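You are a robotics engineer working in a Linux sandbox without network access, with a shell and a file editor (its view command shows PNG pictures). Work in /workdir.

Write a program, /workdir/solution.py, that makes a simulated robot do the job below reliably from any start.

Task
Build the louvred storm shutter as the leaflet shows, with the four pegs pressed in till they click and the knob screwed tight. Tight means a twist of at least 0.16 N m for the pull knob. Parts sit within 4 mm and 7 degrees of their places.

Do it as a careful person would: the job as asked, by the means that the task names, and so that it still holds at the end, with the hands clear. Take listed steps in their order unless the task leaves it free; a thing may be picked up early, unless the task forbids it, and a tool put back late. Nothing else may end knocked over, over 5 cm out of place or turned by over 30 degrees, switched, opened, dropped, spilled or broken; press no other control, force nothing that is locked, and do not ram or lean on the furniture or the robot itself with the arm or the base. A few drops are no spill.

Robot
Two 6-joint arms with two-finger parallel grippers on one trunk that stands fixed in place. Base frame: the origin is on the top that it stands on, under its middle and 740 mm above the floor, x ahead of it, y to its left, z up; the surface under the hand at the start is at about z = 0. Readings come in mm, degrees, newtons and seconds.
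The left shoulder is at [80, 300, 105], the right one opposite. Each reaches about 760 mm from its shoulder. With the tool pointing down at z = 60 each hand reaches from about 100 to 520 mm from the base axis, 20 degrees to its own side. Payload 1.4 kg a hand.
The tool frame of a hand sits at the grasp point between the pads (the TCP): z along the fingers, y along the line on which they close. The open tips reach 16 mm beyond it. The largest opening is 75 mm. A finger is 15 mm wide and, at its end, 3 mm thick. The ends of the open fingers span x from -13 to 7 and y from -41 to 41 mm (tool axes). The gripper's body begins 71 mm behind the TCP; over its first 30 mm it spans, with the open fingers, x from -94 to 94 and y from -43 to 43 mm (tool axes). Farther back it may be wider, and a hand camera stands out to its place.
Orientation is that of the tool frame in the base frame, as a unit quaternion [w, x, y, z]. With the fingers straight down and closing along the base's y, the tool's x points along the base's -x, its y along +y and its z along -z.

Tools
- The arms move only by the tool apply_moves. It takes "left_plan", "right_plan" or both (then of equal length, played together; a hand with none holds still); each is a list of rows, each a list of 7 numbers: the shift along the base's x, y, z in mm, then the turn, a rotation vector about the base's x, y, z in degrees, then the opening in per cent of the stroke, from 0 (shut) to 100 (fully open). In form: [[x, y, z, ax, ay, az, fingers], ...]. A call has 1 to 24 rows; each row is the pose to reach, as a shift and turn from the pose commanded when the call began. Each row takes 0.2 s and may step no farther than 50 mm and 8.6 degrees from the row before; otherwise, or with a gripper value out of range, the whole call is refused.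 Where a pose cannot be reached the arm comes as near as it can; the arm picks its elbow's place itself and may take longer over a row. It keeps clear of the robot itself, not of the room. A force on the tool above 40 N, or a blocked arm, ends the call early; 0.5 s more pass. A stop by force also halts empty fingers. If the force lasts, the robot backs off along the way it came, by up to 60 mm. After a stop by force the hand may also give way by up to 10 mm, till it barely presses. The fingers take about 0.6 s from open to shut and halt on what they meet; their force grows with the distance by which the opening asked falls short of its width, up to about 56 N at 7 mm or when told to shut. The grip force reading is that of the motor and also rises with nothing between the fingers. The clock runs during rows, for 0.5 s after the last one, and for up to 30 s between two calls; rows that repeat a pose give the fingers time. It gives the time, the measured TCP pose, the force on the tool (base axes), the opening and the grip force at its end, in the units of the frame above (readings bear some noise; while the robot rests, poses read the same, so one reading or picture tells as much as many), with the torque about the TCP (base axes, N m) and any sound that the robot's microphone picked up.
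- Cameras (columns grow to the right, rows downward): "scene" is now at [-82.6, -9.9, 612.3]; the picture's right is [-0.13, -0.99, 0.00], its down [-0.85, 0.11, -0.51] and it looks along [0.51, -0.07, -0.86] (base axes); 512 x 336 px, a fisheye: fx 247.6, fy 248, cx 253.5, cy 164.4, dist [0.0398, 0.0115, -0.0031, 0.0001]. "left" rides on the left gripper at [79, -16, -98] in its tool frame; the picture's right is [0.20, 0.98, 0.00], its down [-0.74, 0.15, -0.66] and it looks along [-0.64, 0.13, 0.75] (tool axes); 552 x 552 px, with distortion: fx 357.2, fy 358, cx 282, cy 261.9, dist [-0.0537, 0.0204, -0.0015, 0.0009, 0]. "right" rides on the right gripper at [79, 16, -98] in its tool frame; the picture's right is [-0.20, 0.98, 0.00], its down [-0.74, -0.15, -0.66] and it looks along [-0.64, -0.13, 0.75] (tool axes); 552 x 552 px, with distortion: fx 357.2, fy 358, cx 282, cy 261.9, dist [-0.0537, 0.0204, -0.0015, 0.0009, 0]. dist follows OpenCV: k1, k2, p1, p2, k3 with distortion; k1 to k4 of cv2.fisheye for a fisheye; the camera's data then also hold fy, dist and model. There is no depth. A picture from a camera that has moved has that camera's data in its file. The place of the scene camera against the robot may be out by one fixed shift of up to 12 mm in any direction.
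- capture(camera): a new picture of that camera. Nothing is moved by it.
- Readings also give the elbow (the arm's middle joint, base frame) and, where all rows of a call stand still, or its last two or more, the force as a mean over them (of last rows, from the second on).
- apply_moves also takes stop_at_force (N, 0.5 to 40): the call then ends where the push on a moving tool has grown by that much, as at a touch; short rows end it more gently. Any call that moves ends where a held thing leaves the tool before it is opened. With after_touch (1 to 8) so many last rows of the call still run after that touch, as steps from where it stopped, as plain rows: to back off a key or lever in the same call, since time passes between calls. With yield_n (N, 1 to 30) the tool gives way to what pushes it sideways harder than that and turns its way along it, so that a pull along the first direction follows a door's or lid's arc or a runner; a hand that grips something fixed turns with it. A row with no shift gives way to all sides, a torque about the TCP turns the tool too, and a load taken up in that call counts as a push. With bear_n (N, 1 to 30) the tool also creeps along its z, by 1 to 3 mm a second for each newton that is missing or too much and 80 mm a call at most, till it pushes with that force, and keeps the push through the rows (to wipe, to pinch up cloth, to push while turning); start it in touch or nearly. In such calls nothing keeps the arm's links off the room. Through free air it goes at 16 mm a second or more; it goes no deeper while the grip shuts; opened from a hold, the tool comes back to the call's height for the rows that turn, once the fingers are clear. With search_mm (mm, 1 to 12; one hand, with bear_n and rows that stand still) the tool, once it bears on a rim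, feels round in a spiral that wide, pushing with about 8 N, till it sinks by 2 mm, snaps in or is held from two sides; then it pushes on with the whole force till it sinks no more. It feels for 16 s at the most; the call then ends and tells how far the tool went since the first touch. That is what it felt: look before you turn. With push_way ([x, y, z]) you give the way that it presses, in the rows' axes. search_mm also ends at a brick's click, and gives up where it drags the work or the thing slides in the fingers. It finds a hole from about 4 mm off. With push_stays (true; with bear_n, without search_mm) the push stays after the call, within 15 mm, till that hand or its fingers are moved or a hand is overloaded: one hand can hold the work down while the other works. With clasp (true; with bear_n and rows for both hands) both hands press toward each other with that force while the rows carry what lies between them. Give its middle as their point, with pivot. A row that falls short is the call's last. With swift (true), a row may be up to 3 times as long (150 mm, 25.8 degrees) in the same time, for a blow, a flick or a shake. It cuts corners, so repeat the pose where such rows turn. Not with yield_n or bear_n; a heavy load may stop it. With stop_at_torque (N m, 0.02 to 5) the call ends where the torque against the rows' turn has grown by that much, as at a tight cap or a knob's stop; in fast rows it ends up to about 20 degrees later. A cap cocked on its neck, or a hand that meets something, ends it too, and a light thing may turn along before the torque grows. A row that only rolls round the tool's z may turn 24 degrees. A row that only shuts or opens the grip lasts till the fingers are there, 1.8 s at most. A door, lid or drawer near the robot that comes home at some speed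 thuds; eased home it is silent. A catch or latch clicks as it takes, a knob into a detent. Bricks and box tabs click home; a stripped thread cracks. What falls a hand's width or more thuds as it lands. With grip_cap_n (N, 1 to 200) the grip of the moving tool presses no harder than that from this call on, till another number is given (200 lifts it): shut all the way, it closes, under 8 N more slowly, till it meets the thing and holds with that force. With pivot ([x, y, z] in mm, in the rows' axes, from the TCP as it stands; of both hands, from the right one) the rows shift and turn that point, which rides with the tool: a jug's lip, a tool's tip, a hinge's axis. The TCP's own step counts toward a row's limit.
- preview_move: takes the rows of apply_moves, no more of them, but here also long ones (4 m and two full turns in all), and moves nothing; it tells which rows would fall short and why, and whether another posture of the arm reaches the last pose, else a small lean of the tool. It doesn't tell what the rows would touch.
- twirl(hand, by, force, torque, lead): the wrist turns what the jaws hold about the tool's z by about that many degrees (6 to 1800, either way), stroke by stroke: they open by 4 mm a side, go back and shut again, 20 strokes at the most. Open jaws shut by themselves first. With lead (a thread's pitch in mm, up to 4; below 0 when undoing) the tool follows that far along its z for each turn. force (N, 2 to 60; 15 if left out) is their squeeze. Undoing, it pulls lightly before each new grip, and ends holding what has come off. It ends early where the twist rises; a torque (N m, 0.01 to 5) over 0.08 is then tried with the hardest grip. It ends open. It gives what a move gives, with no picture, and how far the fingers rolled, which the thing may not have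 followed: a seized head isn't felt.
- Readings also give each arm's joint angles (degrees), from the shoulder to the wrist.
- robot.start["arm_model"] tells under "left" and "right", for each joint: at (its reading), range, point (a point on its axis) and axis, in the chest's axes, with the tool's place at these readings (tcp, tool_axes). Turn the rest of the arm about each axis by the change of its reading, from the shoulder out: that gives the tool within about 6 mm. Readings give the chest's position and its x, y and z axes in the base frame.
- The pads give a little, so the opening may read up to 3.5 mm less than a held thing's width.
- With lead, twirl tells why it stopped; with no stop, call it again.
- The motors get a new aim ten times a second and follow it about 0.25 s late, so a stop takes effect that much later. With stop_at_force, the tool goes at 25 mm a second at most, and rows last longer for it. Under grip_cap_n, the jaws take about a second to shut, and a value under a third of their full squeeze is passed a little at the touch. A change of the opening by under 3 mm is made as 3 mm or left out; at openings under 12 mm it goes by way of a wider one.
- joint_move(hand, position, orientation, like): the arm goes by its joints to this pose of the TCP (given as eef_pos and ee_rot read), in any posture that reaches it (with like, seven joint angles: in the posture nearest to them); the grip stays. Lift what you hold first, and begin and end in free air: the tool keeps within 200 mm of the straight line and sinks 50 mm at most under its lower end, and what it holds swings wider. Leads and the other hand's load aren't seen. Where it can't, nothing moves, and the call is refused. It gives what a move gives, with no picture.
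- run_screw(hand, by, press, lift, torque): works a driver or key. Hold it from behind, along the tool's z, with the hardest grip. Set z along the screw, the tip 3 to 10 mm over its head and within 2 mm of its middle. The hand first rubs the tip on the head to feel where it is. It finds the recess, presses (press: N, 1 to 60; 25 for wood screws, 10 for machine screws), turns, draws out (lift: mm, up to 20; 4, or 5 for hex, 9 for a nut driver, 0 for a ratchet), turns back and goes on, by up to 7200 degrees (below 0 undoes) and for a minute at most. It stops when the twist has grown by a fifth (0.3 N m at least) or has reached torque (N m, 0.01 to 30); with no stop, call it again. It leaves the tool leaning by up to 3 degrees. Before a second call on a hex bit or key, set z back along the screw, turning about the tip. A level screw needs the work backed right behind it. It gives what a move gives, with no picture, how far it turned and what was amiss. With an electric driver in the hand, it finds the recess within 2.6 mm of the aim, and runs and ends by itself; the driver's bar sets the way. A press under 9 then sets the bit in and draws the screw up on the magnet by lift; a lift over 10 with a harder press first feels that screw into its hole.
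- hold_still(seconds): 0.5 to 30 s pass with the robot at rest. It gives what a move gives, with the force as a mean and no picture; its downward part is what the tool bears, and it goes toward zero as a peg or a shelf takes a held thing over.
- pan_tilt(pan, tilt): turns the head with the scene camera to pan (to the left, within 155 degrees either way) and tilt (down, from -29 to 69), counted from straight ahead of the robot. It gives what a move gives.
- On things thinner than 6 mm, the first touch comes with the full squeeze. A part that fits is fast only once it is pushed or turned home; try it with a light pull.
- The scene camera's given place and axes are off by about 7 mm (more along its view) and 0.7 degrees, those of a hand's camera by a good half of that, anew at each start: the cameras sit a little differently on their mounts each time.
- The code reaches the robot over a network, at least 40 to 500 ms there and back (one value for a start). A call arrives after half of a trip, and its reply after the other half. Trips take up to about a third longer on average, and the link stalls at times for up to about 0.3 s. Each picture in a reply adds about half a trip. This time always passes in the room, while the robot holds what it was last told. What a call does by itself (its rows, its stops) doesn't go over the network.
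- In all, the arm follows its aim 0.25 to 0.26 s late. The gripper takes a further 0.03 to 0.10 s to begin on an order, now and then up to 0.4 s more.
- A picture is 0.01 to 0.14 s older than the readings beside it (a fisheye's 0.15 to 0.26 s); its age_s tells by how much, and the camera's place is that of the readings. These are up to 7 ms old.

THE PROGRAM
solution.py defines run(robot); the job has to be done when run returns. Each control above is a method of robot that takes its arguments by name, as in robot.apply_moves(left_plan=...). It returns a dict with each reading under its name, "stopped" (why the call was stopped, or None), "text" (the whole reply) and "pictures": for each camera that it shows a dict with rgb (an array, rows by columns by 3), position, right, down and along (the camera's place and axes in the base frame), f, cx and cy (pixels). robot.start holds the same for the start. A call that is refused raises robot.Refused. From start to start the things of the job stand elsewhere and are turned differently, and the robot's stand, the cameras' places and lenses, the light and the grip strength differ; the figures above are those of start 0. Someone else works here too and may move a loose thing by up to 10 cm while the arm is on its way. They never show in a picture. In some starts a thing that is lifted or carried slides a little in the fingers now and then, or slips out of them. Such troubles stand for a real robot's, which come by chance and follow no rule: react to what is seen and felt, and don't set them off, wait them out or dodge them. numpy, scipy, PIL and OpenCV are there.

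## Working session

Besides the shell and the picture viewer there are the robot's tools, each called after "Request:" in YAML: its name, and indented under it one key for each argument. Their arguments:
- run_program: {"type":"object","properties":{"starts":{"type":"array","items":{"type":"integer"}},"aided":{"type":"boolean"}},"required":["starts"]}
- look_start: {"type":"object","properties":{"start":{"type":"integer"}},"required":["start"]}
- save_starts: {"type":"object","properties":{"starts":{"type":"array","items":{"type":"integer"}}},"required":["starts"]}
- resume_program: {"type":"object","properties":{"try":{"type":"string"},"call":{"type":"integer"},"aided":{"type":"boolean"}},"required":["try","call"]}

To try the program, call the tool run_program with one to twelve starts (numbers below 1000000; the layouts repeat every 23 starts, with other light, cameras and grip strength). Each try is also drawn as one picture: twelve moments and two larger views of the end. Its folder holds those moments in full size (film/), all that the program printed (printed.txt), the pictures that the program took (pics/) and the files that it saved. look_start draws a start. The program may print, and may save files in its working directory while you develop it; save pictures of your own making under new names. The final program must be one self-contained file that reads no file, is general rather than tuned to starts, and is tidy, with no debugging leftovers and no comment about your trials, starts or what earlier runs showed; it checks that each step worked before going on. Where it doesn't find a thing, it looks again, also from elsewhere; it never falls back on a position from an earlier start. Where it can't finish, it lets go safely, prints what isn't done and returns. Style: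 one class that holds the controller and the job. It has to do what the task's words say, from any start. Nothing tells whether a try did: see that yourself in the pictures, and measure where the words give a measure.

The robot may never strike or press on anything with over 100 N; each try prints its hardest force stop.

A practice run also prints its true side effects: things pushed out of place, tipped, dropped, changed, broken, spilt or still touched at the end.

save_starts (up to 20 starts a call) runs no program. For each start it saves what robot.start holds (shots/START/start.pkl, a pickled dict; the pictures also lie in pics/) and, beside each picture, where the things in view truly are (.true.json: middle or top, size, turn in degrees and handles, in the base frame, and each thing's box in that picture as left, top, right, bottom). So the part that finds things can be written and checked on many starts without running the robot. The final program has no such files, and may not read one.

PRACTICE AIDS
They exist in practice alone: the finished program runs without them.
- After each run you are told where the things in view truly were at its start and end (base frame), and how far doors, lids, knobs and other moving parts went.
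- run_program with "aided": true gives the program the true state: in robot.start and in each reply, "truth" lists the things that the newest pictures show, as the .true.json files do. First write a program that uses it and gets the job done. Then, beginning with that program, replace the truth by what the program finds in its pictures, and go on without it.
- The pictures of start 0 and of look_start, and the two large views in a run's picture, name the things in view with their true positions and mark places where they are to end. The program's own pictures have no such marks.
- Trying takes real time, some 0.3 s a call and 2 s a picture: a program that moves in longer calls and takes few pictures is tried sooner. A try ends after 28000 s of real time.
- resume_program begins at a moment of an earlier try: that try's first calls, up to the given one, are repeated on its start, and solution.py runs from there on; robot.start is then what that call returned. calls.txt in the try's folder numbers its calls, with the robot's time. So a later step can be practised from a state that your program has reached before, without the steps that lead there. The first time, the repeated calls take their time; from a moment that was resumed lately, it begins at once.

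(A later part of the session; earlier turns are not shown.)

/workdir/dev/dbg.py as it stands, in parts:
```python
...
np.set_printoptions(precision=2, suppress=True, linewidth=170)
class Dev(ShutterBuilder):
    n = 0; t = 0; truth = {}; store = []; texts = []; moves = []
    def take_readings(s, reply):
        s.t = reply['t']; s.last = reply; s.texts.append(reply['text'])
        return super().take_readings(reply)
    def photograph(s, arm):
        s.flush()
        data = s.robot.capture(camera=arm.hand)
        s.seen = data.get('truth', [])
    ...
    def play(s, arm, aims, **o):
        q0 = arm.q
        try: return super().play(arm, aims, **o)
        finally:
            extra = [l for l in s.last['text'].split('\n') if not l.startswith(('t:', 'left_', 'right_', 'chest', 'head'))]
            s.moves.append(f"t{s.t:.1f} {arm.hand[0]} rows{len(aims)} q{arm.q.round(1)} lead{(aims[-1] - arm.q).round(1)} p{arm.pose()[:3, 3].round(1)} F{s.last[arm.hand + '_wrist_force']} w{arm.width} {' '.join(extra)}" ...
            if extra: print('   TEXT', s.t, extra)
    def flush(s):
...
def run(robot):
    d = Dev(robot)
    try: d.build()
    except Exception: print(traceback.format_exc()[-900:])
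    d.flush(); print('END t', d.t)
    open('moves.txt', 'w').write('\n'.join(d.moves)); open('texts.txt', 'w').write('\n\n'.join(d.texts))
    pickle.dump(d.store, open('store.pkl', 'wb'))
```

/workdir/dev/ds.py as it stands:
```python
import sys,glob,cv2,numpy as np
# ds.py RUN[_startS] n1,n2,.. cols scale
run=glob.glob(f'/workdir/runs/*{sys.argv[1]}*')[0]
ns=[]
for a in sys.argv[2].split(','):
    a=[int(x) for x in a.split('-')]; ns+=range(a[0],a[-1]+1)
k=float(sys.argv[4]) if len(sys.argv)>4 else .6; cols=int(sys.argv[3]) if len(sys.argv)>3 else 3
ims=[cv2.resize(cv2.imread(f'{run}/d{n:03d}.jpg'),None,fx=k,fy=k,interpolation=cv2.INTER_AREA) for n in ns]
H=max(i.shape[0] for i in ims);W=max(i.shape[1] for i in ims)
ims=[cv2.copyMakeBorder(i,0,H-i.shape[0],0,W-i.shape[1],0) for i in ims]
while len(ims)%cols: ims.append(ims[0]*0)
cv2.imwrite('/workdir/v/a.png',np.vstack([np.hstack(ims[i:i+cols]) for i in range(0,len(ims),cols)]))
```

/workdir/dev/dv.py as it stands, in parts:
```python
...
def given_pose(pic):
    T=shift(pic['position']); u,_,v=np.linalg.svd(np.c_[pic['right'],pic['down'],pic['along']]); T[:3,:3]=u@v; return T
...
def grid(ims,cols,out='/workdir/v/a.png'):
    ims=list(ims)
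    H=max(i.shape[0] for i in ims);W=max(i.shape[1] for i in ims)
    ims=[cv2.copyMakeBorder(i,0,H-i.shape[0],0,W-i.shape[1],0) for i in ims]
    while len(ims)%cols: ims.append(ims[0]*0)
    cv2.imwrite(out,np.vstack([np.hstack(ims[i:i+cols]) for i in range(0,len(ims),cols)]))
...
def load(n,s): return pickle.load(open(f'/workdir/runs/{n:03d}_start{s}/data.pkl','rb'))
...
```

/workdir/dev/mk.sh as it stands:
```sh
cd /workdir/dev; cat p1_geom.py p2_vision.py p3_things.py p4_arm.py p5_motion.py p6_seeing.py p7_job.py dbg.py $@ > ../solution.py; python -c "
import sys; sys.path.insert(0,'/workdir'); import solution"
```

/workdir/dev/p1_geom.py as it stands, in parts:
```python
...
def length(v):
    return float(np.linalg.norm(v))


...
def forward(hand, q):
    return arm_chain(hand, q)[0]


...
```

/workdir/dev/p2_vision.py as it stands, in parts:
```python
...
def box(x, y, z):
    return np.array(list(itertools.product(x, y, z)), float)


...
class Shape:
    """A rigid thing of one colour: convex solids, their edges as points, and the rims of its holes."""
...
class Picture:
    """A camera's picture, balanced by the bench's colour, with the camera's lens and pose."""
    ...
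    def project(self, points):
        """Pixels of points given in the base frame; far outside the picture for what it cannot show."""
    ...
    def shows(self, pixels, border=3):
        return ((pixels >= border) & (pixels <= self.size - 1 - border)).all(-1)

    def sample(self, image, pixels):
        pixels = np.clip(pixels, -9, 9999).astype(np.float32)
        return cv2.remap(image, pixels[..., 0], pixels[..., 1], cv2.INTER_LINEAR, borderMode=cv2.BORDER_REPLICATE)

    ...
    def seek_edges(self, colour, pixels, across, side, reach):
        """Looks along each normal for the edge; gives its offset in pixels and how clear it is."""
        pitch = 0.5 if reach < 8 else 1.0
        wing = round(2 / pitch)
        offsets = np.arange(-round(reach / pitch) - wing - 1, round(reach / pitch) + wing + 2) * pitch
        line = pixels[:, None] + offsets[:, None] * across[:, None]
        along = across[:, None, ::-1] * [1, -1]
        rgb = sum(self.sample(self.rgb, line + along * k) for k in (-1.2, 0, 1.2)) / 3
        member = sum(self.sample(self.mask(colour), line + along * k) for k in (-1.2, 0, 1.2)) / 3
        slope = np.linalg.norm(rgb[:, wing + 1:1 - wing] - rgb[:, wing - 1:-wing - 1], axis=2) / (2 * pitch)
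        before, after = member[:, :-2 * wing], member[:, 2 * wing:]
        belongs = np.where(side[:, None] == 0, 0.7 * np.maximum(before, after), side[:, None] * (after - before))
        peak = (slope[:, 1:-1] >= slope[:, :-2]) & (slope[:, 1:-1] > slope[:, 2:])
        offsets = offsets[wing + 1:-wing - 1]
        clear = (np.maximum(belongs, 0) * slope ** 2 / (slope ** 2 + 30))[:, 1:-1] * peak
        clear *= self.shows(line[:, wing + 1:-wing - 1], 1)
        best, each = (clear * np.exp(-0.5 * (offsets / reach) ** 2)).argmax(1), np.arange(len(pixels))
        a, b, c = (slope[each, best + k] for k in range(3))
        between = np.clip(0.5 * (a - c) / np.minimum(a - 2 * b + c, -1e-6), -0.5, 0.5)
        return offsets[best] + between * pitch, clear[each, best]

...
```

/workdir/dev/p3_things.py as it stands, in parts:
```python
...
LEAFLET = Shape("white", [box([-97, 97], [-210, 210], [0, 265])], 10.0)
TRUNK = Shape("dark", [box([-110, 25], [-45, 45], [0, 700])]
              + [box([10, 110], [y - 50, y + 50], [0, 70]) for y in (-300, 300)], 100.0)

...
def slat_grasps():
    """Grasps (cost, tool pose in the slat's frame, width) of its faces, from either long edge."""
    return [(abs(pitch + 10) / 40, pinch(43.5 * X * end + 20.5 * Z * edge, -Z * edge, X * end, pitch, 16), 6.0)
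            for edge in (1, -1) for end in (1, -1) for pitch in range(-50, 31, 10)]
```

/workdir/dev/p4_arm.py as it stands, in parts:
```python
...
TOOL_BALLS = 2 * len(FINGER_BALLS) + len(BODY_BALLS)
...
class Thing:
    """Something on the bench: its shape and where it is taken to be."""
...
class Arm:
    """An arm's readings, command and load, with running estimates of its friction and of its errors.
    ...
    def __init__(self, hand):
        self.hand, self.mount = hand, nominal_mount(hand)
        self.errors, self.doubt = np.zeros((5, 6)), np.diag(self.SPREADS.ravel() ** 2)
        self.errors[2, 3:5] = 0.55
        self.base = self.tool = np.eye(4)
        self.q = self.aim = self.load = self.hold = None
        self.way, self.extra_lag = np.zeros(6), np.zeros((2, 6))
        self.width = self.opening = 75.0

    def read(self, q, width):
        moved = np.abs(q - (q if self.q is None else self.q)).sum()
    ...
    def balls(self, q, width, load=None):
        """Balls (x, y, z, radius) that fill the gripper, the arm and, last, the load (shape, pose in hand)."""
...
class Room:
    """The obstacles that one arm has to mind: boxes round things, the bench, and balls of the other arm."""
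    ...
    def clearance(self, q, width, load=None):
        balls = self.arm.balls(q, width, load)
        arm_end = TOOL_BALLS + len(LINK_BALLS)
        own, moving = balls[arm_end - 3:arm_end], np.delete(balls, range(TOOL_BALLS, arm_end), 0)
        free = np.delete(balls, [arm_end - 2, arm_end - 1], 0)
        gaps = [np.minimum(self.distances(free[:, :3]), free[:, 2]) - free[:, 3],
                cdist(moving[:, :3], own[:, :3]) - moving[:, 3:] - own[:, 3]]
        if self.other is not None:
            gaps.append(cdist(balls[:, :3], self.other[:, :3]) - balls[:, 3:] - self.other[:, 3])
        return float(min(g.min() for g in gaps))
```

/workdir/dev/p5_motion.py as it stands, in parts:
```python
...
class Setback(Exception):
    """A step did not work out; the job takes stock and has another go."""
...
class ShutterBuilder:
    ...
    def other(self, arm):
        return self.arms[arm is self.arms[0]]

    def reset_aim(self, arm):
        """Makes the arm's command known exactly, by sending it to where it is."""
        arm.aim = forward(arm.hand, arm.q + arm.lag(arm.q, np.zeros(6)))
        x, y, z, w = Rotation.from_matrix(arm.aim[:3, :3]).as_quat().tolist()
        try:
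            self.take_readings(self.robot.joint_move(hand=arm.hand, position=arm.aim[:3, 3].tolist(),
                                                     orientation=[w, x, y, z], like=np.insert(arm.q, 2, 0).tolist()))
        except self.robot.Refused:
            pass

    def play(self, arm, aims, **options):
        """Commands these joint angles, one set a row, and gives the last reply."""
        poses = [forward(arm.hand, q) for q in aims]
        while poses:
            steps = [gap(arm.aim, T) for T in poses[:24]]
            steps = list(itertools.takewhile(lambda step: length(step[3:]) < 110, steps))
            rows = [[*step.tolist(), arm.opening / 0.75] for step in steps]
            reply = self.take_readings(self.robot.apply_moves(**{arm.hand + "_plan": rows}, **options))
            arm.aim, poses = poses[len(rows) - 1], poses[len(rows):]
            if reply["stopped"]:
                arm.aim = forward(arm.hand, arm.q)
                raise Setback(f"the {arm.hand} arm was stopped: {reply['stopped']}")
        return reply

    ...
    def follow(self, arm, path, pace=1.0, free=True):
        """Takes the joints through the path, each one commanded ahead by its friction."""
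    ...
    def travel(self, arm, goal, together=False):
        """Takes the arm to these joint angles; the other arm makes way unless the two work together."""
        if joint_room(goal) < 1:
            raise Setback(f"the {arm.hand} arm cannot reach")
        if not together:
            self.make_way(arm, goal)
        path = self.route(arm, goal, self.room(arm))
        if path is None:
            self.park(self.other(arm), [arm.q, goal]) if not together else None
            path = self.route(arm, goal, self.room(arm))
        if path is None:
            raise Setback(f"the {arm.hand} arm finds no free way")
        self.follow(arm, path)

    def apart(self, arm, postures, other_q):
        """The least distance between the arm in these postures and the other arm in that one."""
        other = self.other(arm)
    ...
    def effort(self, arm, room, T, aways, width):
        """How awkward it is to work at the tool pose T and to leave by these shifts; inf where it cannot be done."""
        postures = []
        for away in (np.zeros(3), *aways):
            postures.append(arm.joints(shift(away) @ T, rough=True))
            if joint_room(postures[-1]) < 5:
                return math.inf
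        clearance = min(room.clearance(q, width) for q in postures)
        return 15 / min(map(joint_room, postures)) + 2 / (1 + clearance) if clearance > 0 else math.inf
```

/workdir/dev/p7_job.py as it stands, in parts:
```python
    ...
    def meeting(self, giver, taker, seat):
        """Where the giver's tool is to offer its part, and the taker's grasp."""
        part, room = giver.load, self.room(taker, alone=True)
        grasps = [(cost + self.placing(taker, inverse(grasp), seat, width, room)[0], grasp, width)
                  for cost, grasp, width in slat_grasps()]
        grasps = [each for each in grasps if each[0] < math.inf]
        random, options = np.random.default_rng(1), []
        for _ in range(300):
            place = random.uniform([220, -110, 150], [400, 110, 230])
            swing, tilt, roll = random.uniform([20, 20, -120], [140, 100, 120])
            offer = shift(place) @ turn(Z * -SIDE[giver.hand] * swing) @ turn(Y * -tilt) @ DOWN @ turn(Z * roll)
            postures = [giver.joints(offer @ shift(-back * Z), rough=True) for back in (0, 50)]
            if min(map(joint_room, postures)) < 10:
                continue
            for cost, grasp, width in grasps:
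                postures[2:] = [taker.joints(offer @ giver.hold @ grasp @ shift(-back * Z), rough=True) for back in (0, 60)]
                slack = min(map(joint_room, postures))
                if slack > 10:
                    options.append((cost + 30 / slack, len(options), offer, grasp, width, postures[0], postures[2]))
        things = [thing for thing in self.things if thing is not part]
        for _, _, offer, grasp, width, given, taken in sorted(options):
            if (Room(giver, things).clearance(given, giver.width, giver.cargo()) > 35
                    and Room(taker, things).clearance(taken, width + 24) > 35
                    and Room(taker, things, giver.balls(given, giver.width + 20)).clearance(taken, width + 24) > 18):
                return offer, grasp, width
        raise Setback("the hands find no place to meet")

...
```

```bash
cd /workdir/dev; cat > guard2.py <<'E'
from dv import *
good,bad=pickle.load(open('guard.pkl','rb')); a=Arm('right'); a.errors*=0
bad=np.vstack([bad,[41.1,-50.2,157.8,42.4,133.7,51.9]])
def boxd(P,lo,hi):
    b=np.abs(P[:,:3]-(np.array(lo)+hi)/2)-(np.array(hi)-lo)/2
    d=np.sqrt((np.maximum(b,0)**2).sum(1))+np.minimum(b.max(1),0)-P[:,3]; return d.min(),d.argmin()
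def feats(q):
    b=a.balls(q,30); t=b[:TOOL_BALLS]; L=b[TOOL_BALLS:]
    D=cdist(t[:,:3],L[-4:,:3])-t[:,3:]-L[-4:,3]
    return [D.min(),boxd(b[:-2],[-110,-45,0],[25,45,700])[0],boxd(t,[10,-350,0],[110,-250,70])[0],boxd(t,[24,-400,0],[96,-200,20])[0],D.min(1).argmin(),D.min(0).argmin(),(t[:,2]-t[:,3]).min()]
Fb=np.array([feats(q) for q in bad]); Fg=np.array([feats(q) for q in good])
for i in np.argsort(-Fb[:,:4].min(1))[:16]:
    b=a.balls(bad[i],30); print(bad[i].round(),Fb[i].round(),forward('right',bad[i])[:3,3].round(),'cam',b[65,:3].round())
print(np.sort(Fg[:,:4],0)[[0,5,20,60,200]])
E
python guard2.py
```

```text
[109. -19. 145.  55.  75. -76.] [48. 56. 61. 27. 50.  3. -3.] [   9. -153.   14.] cam [ 110. -154.   90.]
[ 41. -50. 158.  42. 134.  52.] [ 16. 154.  17.  17.  64.   3.  34.] [ 235. -266.   55.] cam [ 125. -203.   55.]
[-26.  11. 139.  71. 118. -29.] [ 29. 245.  28.  14.  65.   2.  28.] [  90. -422.   47.] cam [ 105. -402.  171.]
[ 76. -27. 156.  53. 118. -56.] [ 13. 109.  16.  29.  50.   3.  11.] [ 190. -236.   30.] cam [ 182. -287.  146.]
[ 67. -17. 147.  24.  34. -84.] [109.  12. 138. 113.  62.   3.  20.] [ 56. -22.  61.] cam [163. -87.  43.]
[ 63. -23. 151.  47.  56.  20.] [11. 71. 51. 36. 64.  3. 14.] [  22. -144.   36.] cam [   4. -221.  135.]
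[-52. -35. 152.  50.  44. -60.] [ 15. 100.  11.  21.  65.   3.  34.] [ 224. -357.   51.] cam [  99. -381.   61.]
[ 27. -27. 139.  56. 116. -15.] [  7. 210.  66. 118.  66.   3.  61.] [ 237. -305.   83.] cam [ 132. -314.  153.]
[ 67.   3. 145. -11.  32. -23.] [148.   6. 133.  85.  66.   3. -17.] [53. 29. 33.] cam [106. -83.   8.]
[  1. -27. 146.  68.  68. -61.] [  3. 206.  21.  39.  21.   3.  15.] [ 154. -273.   35.] cam [ 111. -367.  109.]
[ 24. -50. 141.  55. 100. -23.] [  1. 209.  63. 115.  65.   3.  95.] [ 227. -276.  115.] cam [ 116. -325.  153.]
[-58. -57. 141.  74.  92. -47.] [ 1. 34. 43. 62. 18.  3. 82.] [  80. -405.  102.] cam [  -9. -344.  169.]
[ 12.  -3. 156.  58.  48.  69.] [ 14. 110.   0.  14.  51.   3.   9.] [  98. -148.   39.] cam [ 153. -142.  154.]
[106.  -9. 161.  18.  24.   8.] [-1. 62.  3. 49. 66.  3. 15.] [-124. -219.   37.] cam [ -24. -281.   87.]
[ 64.  -1. 157. -22.  40.  42.] [91. -1. 98. 73. 66.  3. 15.] [42.  1. 38.] cam [  22. -117.   80.]
[-57.   2. 147.  56.  89.  41.] [ 26. 236.  -2.   6.  64.   3. -32.] [ 129. -344.  -13.] cam [ 179. -309.   98.]
[[ -8.48 -50.47 -12.72  11.25]
 [ -7.77 -35.37   0.04  19.38]
 [ -5.31 -17.75  11.53  33.67]
 [  0.36  -2.63  33.11  49.37]
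 [ 13.05  28.3   55.75  77.51]]
```

```bash
cd /workdir/dev; python ds.py 013_ 9,12 2 1
```

```text
(no output)
```

View /workdir/v/a.png

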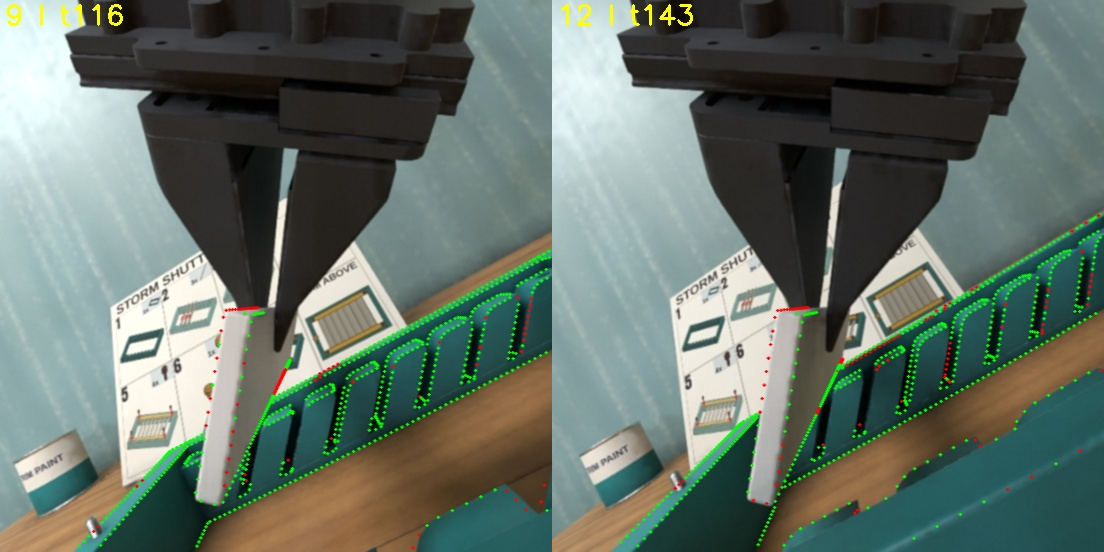

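```bash
cd /workdir/dev; python - <<'E'
def sub(f,a,b,n=1):
    s=open(f).read(); assert a in s,(f,a); open(f,'w').write(s.replace(a,b))
sub('p2_vision.py','''        belongs = np.where(side[:, None] == 0, 0.7 * np.maximum(before, after), side[:, None] * (after - before))
''','''        belongs = np.where(side[:, None] == 0, 0.7 * np.maximum(before, after), side[:, None] * (after - before))
        if reach < 6 and colour == "white":
            belongs = np.maximum(belongs, 0.4 * np.minimum(before, after))
''')
sub('p3_things.py','''TRUNK = Shape("dark", [box([-110, 25], [-45, 45], [0, 700])]
              + [box([10, 110], [y - 50, y + 50], [0, 70]) for y in (-300, 300)], 100.0)''','''TRUNK = Shape("dark", [box([-120, 40], [-58, 58], [0, 700])]
              + [box([-8, 128], [y - 68, y + 68], [0, 88]) for y in (-300, 300)]
              + [box([10, 110], [y - 114, y + 114], [0, 34]) for y in (-300, 300)], 100.0)''')
sub('p3_things.py','abs(pitch + 10) / 40','(pitch + 5) ** 2 / 500')
sub('p4_arm.py','''- moving[:, 3:] - own[:, 3]]''','''- moving[:, 3:] - own[:, 3] - 20]''')
sub('p4_arm.py','''- balls[:, 3:] - self.other[:, 3])''','''- balls[:, 3:] - self.other[:, 3] - 12)''')
sub('p4_arm.py','''        self.width = self.opening = 75.0
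''','''        self.width = self.opening = 75.0
        self.aim_known, self.barred = False, []
''')
sub('p5_motion.py','''            if reply["stopped"]:
                arm.aim = forward(arm.hand, arm.q)
                raise Setback(f"the {arm.hand} arm was stopped: {reply['stopped']}")
''','''            if reply["stopped"] or "out of reach" in reply["text"]:
                arm.aim, arm.aim_known = forward(arm.hand, arm.q), False
                arm.barred.append(arm.q)
                raise Setback(f"the {arm.hand} arm was stopped: {reply['stopped'] or 'out of reach'}")
''')
sub('p5_motion.py','''like=np.insert(arm.q, 2, 0).tolist()))
''','''like=np.insert(arm.q, 2, 0).tolist()))
            arm.aim_known = True
''')
sub('p5_motion.py','''            raise Setback(f"the {arm.hand} arm finds no free way")
        self.follow(arm, path)
''','''            raise Setback(f"the {arm.hand} arm finds no free way")
        self.follow(arm, path, free=arm.aim_known)
        if not arm.aim_known:
            self.reset_aim(arm)
''')
sub('p5_motion.py','''        return 15 / min(map(joint_room, postures)) + 2 / (1 + clearance) if clearance > 0 else math.inf''','''        if clearance < 0:
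            return math.inf
        barred = sum(6 * math.exp(-length(postures[0] - q) / 20) for q in arm.barred)
        return 15 / min(map(joint_room, postures)) + 2 / (1 + clearance) + barred''')
sub('p7_job.py','''.clearance(taken, width + 24) > 18):''','''.clearance(taken, width + 24) > 8):''')
sub('p7_job.py','''[0], 5)''','''[0], 4)''')
sub('dbg.py',"if not l.startswith(('t:', 'left_', 'right_', 'chest', 'head'))]","if not l.startswith(('t:', 'left_', 'right_', 'chest', 'head')) and 'joints allow' not in l]")
sub('dbg.py',"class Dev(","""_print = print; LOG = []
def print(*a): LOG.append(' '.join(map(str, a)))
class Dev(""")
sub('dbg.py',"    d.flush(); print('END t', d.t)\n","    d.flush(); print('END t', d.t); open('log.txt', 'w').write('\\n'.join(LOG) + '\\n'); _print('\\n'.join(l for l in LOG if not l.startswith('  '))[-350:])\n")
E
cat > sub.py <<'E'
def sub(f,a,b):
    f='/workdir/dev/'+f; s=open(f).read(); assert a in s,(f,a[:80]); open(f,'w').write(s.replace(a,b))
E
sh mk.sh
```

```text
(no output)
```

Request:
run_program:
  starts: [13]
  aided: true

```text
start 13: the program ran to its end; ended at 308 s after 169 calls; force stops 0; side effects: shutter slat2 is still touched; picture: runs/015_start13/film.png
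truly, at the start (base frame, mm): louvre slat middle [237.0, 293.0, 29.0], turned -89.0 degrees; louvre slat middle [237.0, 262.0, 29.0], turned -89.0 degrees; louvre slat middle [238.0, 231.0, 29.0], turned -89.0 degrees; louvre slat middle [239.0, 200.0, 29.0], turned -89.0 degrees; louvre slat middle [239.0, 169.0, 29.0], turned -89.0 degrees; louvre slat middle [240.0, 138.0, 29.0], turned -89.0 degrees; louvre slat middle [240.0, 107.0, 29.0], turned -89.0 degrees; cover strip middle [291.0, -418.0, 20.0], turned -4.0 degrees; cover strip middle [310.0, -675.0, 6.0], turned 17.0 degrees; shutter peg middle [80.0, -427.0, 8.0], turned 153.0 degrees; shutter peg middle [489.0, -188.0, 8.0], turned -23.0 degrees; shutter peg middle [506.0, -298.0, 8.0], turned 54.0 degrees; pull knob middle [473.0, -363.0, 14.0], turned -109.0 degrees; shutter frame middle [313.0, -160.0, 30.0], turned -90.0 degrees; slat holder middle [239.0, 200.0, 11.0], turned -89.0 degrees; bead rest middle [289.0, -445.0, 7.0], turned -94.0 degrees
truly, at the end (base frame, mm): louvre slat middle [237.0, 293.0, 29.0], turned -89.0 degrees; louvre slat middle [237.0, 262.0, 29.0], turned -89.0 degrees; louvre slat middle [239.0, 231.0, 87.0], turned -89.0 degrees; louvre slat middle [312.0, -160.0, 23.0], turned -90.0 degrees; louvre slat middle [312.0, -126.0, 23.0], turned -90.0 degrees; louvre slat middle [312.0, -92.0, 23.0], turned -90.0 degrees; louvre slat middle [312.0, -58.0, 23.0], turned -90.0 degrees; cover strip middle [291.0, -418.0, 20.0], turned -4.0 degrees; cover strip middle [310.0, -675.0, 6.0], turned 17.0 degrees; shutter peg middle [622.0, -477.0, 8.0], turned -133.0 degrees; shutter peg middle [489.0, -188.0, 8.0], turned -23.0 degrees; shutter peg middle [506.0,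 -298.0, 8.0], turned 54.0 degrees; pull knob middle [473.0, -363.0, 14.0], turned -109.0 degrees; shutter frame middle [313.0, -160.0, 30.0], turned -90.0 degrees; slat holder middle [239.0, 200.0, 11.0], turned -89.0 degrees; bead rest middle [289.0, -445.0, 7.0], turned -94.0 degrees
elf.hand_over(arm, seat)
  File "solution.py", line 1064, in hand_over
    offer, grasp, width = self.meeting(giver, taker, seat)
                          ~~~~~~~~~~~~^^^^^^^^^^^^^^^^^^^^
  File "solution.py", line 1060, in meeting
    raise Setback("the hands find no place to meet")
<run_path>.Setback: the hands find no place to meet

END t 307.6
```

```bash
cd /workdir/runs/015_start13; grep -v route log.txt | head -70 | cut -c1-170
```

```text
   #1 l frame ok n778 0.93 x1 d [-4.2 -1.7  5.7 -1.3  2.1  1.9] 0.3s
   #2 l frame ok n538 0.93 x1 d [ 0.2 -1.2  2.3 -0.5 -0.2 -0. ] 0.1s
   #3 l frame ok n752 0.94 x1 d [ 0.3 -0.2  1.1 -0.2  0.1  0.2] 0.2s
   #4 r frame ok n685 0.96 x1 d [-3.9  8.3  0.7  1.2  0.5  2.1] 0.3s
   #5 r frame ok n709 0.94 x1 d [ 0.5 -2.7 -1.3  0.4  1.4 -0.2] 0.2s
   #6 r frame ok n742 0.92 x1 d [-0.9 -1.2 -0.8 -0.2  0.2 -0. ] 0.2s
slat 1
   #7 r slat ok n159 0.99 x1 d [ 3.   0.8 -1.   0.2 -0.2 -0. ] 0.1s
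   #8 r slat ok n163 0.99 x1 d [ 0.8  0.3 -0.3  0.1  0.   0.1] 0.0s
   settle r True 3s [ 0.7  1.3  1.1  0.1 -0.  -0.3] -> [ 0.4 -0.7 -0.8 -0.1 -0.1  0.1]
   #9 r slat* ok n75 0.82 x1 d [-0.4 -0.2  0.1 -0.2 -0.   0.2] 0.1s
   #9 r frame ok n629 0.95 x1 d [-0.2 -0.5  0.2 -0.1  0.1  0. ] 0.1s
  miss 21.0 [  1.25  14.29 -14.49   0.67  -0.6    0.14]
   settle r True 5s [  1.1  14.  -15.1   0.7  -0.6   0.1] -> [-0.6 -0.2 -0.3  0.1  0.1  0. ]
   #10 r slat* ok n69 0.76 x5 d [0. 0. 0. 0. 0. 0.] 0.2s
   #10 r frame ok n570 0.95 x1 d [-0.4  0.3  0.2  0.   0.   0.1] 0.1s
  miss 1.1 [-1.03  0.05 -0.05  0.11  0.11  0.07]
   settle r True 4s [-1.  -0.   0.   0.1  0.1  0.1] -> [ 0.3 -0.3 -0.1  0.1  0.1 -0.1]
  at 34 [-0.42 -0.56 -0.38 -0.12  0.19 -0.25]
  at 5 [-0.05 -0.29 -0.62 -0.09  0.24 -0.1 ]
   #11 r frame ok n489 0.95 x1 d [ 0.4  0.2  0.5  0.1 -0.1  0. ] 0.2s
   #11 r slat ok n121 0.90 x1 d [-0.  -0.7  0.5  0.3 -0.   0.1] 0.0s
  seated [-0.01 -0.7   0.53  0.32 -0.03  0.07]
slat 2
   #12 r slat ok n155 0.99 x1 d [ 2.3  1.1 -0.1  0.5 -0.2  0.2] 0.0s
   #13 r slat ok n161 0.98 x1 d [ 1.3 -0.1  0.4  0.4  0.3 -0.1] 0.0s
   settle r True 2s [-0.8 -0.2  1.9 -0.2  0.1 -0. ] -> [-0.4  0.3  0.5  0.2 -0.3 -0. ]
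   #14 r slat* ok n84 0.82 x1 d [ 0.1 -1.1  1.1 -0.2 -0.5 -0.3] 0.0s
   #14 r frame ok n651 0.97 x1 d [-0.8 -0.1 -0.7 -0.1  0.2  0.1] 0.1s
  miss 23.7 [ -1.3   14.52 -17.55   0.38   0.45   0.26]
   settle r False 8s [ -1.1  14.2 -17.3   0.4   0.4   0.3] -> [ 0.3 -0.2  0.7  0.1 -0.2 -0. ]
   #15 r slat* ok n79 0.80 x5 d [ 0.  -0.1  0.1 -0.1 -0.1 -0.1] 0.2s
   #15 r frame ok n608 0.97 x1 d [-0.4  0.3  0.3  0.   0.   0.1] 0.1s
  miss 1.2 [ 0.    0.17  1.01  0.17 -0.05  0.11]
   settle r True 3s [ 0.   0.   0.9  0.2 -0.1  0.1] -> [ 0.2  0.2  0.4  0.  -0.2  0.1]
  at 34 [-0.77  0.88 -0.56 -0.01  0.33 -0.09]
  at 5 [-0.36  0.18 -0.6   0.14  0.24  0.08]
   #16 r frame ok n550 0.96 x1 d [ 0.3  0.1  0.3 -0.  -0.  -0. ] 0.1s
   #16 r slat ok n130 0.94 x1 d [-0.  -0.5  0.7  0.8 -0.   0.1] 0.0s
  seated [ 0.   -0.53  0.69  0.79 -0.03  0.07]
slat 3
   #17 l slat ok n138 0.98 x1 d [ 3.   0.8  0.   0.1 -0.2  0.1] 0.1s
   #18 l slat ok n164 0.95 x1 d [-0.1  0.4 -0.7  0.1 -0.1 -0. ] 0.0s
   settle l True 3s [-0.9  0.3 -1.3  0.2  0.2  0.3] -> [ 0.1  0.9 -0.3  0.3  0.2  0.1]
   #19 l slat* ok n76 0.87 x1 d [-1.2  0.2  1.  -0.5 -0.1 -0.3] 0.1s
   #20 r slat ok n187 0.99 x1 d [ 0.8  3.7 -0.8  0.1 -0.   0.3] 0.1s
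   #21 r slat ok n194 0.99 x1 d [ 0.3  0.3  0.   0.1 -0.  -0. ] 0.0s
   settle r True 0s [-0.2  0.7 -0.7 -0.1  0.2 -0.1] -> [-0.2  0.7 -0.7 -0.1  0.2 -0.1]
   #22 r slat* ok n99 0.79 x5 d [-1.2 -1.2  1.  -0.2  0.1 -0. ] 0.2s
   #22 r frame ok n638 0.96 x1 d [-1.1  0.1 -1.1 -0.   0.2  0.1] 0.1s
  miss 24.0 [  0.12  14.99 -18.4    0.03   0.08   0.15]
   settle r True 4s [  0.2  14.8 -18.3   0.    0.1   0.2] -> [-0.1  0.1  0.5  0.1 -0.1  0.2]
   #23 r slat* ok n100 0.81 x1 d [-0.   0.   0.1  0.  -0.1  0. ] 0.0s
   #23 r frame ok n590 0.97 x1 d [-0.  -0.3  0.2 -0.1 -0.  -0. ] 0.1s
  miss 1.0 [-0.16  0.08  0.8  -0.   -0.1   0.14]
   settle r True 0s [-0.2 -0.   0.7 -0.  -0.1  0.1] -> [-0.2 -0.   0.7 -0.  -0.1  0.1]
  at 34 [-0.37  0.08 -0.16  0.08 -0.08  0.12]
  at 5 [-0.56  0.71 -0.13  0.24 -0.02  0.42]
   #24 r frame ok n540 0.97 x1 d [-0.5  0.1 -0.3 -0.   0.1  0.1] 0.1s
   #24 r slat ok n126 0.85 x1 d [-0.  -0.5  0.7  0.6 -0.   0. ] 0.0s
  seated [-0.   -0.53  0.71  0.55 -0.05  0.02]
slat 4
   #25 l slat ok n137 0.97 x1 d [ 1.5  0.9 -0.1  0.2 -0.2  0.1] 0.0s
   #26 l slat ok n168 0.95 x1 d [ 0.2 -0.3 -0.5 -0.  -0.1 -0.1] 0.0s
   settle l True 1s [-1.1  0.2  0.4  0.2  0.3 -0.3] -> [ 0.3 -0.7  0.8 -0.1 -0.2 -0.2]
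   #27 l slat* ok n73 0.85 x1 d [-0.4  0.4  0.6 -0.2 -0.2  0. ] 0.0s
   #28 r slat ok n194 1.00 x1 d [-0.9  3.6 -0.3 -0.6 -0.6 -0.1] 0.1s
   #29 r slat ok n193 0.99 x1 d [ 0.3  0.   0.   0.1  0.  -0. ] 0.0s
   settle r False 7s [ 0.6 -1.2 -2.9 -0.4  0.7 -0. ] -> [ 0.5  0.5  0.8  0.1 -0.1 -0.1]
   #30 r slat* ok n97 0.77 x5 d [-0.9  0.3 -0.6 -0.1  0.3  0.3] 0.2s
```

```bash
cd /workdir/dev; cat > t6.py <<'E'
from dv import *
xs=np.arange(900,-200,-3.);ys=np.arange(1100,-1300,-3.)
P=np.stack([*np.meshgrid(xs,ys,indexing='ij'),np.zeros((len(xs),len(ys)))],-1)
def top(d):
    p=Picture(d,given_pose(d)); px=p.project(P); im=p.sample(p.rgb,px); im[~p.shows(px)]=0; return im
ims=[]
for s in (8,1):
    S=load(11,s)['shots']; a=[top(x['pic']) for x in S[:3]]
    im=np.where((P[...,1:2]>250),a[0],np.where(P[...,1:2]>-300,a[1],a[2]))
    im=np.clip(im[...,::-1]*1.3,0,255).astype(np.uint8).copy()
    for y in range(-1200,1100,200): cv2.putText(im,str(y),(int((1100-y)/3)-15,12),0,.4,(0,255,255),1); cv2.line(im,(int((1100-y)/3),14),(int((1100-y)/3),22),(0,255,255))
    for x in range(0,900,200): cv2.putText(im,str(x),(0,int((900-x)/3)+4),0,.4,(0,255,255),1)
    ims.append(im)
grid(ims,1)
E
python t6.py
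```

```text
(no output)
```

View /workdir/v/a.png

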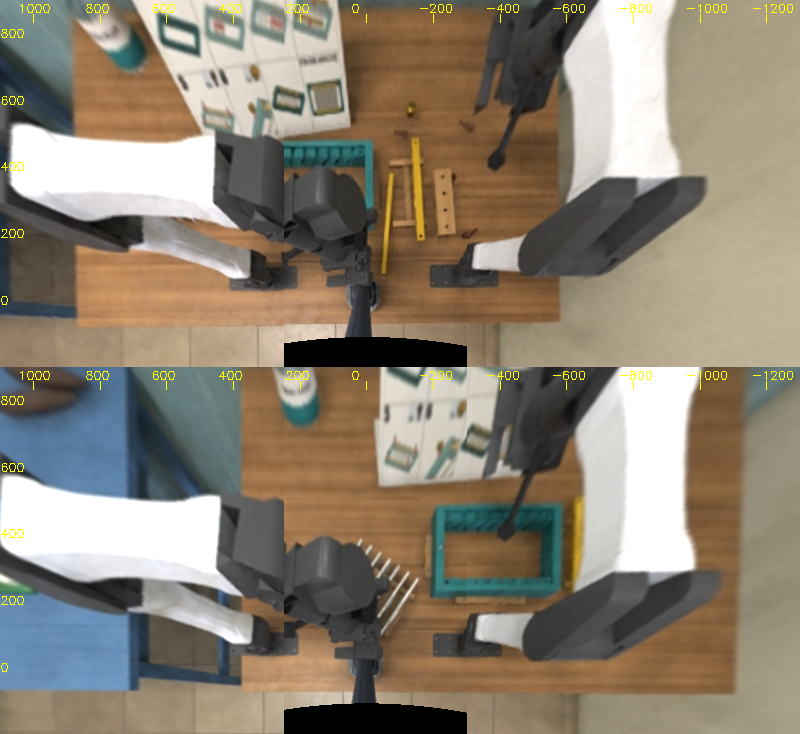

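```bash
cd /workdir/dev; cat > t7.py <<'E'
from dv import *
a=Arm('right'); a.errors*=0
xs=np.arange(0,700,20.);ys=np.arange(-900,300,20.)
P=np.stack([*np.meshgrid(xs,ys,indexing='ij'),np.full((len(xs),len(ys)),8.)],-1).reshape(-1,3)
eye=np.array([-83,-10,612.]); D=P-eye; D/=np.linalg.norm(D,axis=1,keepdims=True)
room=Room(a,[Thing(TRUNK,np.eye(4))])
def shadow(q):
    b=a.balls(q,75); c=b[:,:3]-eye; t=D@c.T; return (((c**2).sum(1)-t*t<(b[:,3])**2)&(t>0)).any(1),b
rng=np.random.default_rng(0); res=[]
for i in range(5000):
    q=np.array([rng.uniform(-40,40),rng.uniform(-82,-30),rng.uniform(40,160),rng.uniform(-80,80),90,0]).round()
    s,b=shadow(q)
    if (b[:,1]-b[:,3]).min()<-440 or room.clearance(q,75)<20: continue
    res.append((s.sum(),(b[:,0]-b[:,3]).min().round(),(b[:,2]+b[:,3]).max().round(),q))
for lim in (-150,-200,-250,-300):
    for r in sorted([r for r in res if r[1]>lim],key=lambda r:r[0])[:3]: print(lim,r)
for q in ([0,-70,90,20,90,0],[0,-60,80,20,90,0],[0,-40,115,65,90,0]):
    s,b=shadow(np.array(q,float)); print(q,s.sum(),(b[:,0]-b[:,3]).min().round(),forward('right',np.array(q,float))[:3,3], P[s].min(0),P[s].max(0))
E
python t7.py
```

```text
-150 (np.int64(52), np.float64(-145.0), np.float64(647.0), array([-30., -49.,  61.,  52.,  90.,   0.]))
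-150 (np.int64(53), np.float64(-149.0), np.float64(690.0), array([-37., -48.,  53.,  38.,  90.,   0.]))
-150 (np.int64(54), np.float64(-149.0), np.float64(680.0), array([-23., -47.,  63.,  35.,  90.,   0.]))
-200 (np.int64(48), np.float64(-196.0), np.float64(706.0), array([-21., -66.,  82.,  -4.,  90.,   0.]))
-200 (np.int64(48), np.float64(-195.0), np.float64(702.0), array([-21., -65.,  88.,  -8.,  90.,   0.]))
-200 (np.int64(49), np.float64(-183.0), np.float64(694.0), array([-33., -71.,  89., -14.,  90.,   0.]))
-250 (np.int64(47), np.float64(-206.0), np.float64(691.0), array([-21., -72.,  95., -23.,  90.,   0.]))
-250 (np.int64(48), np.float64(-248.0), np.float64(708.0), array([-24., -64.,  60.,  12.,  90.,   0.]))
-250 (np.int64(48), np.float64(-221.0), np.float64(711.0), array([-17., -68.,  80., -12.,  90.,   0.]))
-300 (np.int64(47), np.float64(-206.0), np.float64(691.0), array([-21., -72.,  95., -23.,  90.,   0.]))
-300 (np.int64(48), np.float64(-248.0), np.float64(708.0), array([-24., -64.,  60.,  12.,  90.,   0.]))
-300 (np.int64(48), np.float64(-221.0), np.float64(711.0), array([-17., -68.,  80., -12.,  90.,   0.]))
[0, -70, 90, 20, 90, 0] 54 -218.0 [  47.51 -300.    601.85] [   0. -440.    8.] [ 160. -300.    8.]
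[0, -60, 80, 20, 90, 0] 56 -199.0 [  66.96 -300.    643.55] [   0. -460.    8.] [ 160. -300.    8.]
[0, -40, 115, 65, 90, 0] 646 -140.0 [ 252.19 -300.    216.24] [   0. -900.    8.] [ 680. -300.    8.]
```

```bash
cd /workdir/dev; cat > x9.py <<'E'
def run(robot):
    d = Dev(robot); out = []
    for arm in d.arms:
        d.reset_aim(arm); d.follow(arm, [arm.q - [0, 25, 0, 0, 0, 0], np.array([0, -50, 62, 48, 90, 0.])])
    for pan in (40, 0, -40):
        robot.pan_tilt(pan=pan, tilt=55); robot.hold_still(seconds=0.5); r = robot.capture(camera='scene'); out.append((r['pictures']['scene'], r['truth']))
    pickle.dump((out, [a.q for a in d.arms]), open('survey.pkl', 'wb'))
    for arm in d.arms: d.follow(arm, [np.array([0, -50, 62, -30, 90, 0.])])
    robot.pan_tilt(pan=150, tilt=-20)
E
sh mk.sh x9.py
```

```text
(no output)
```

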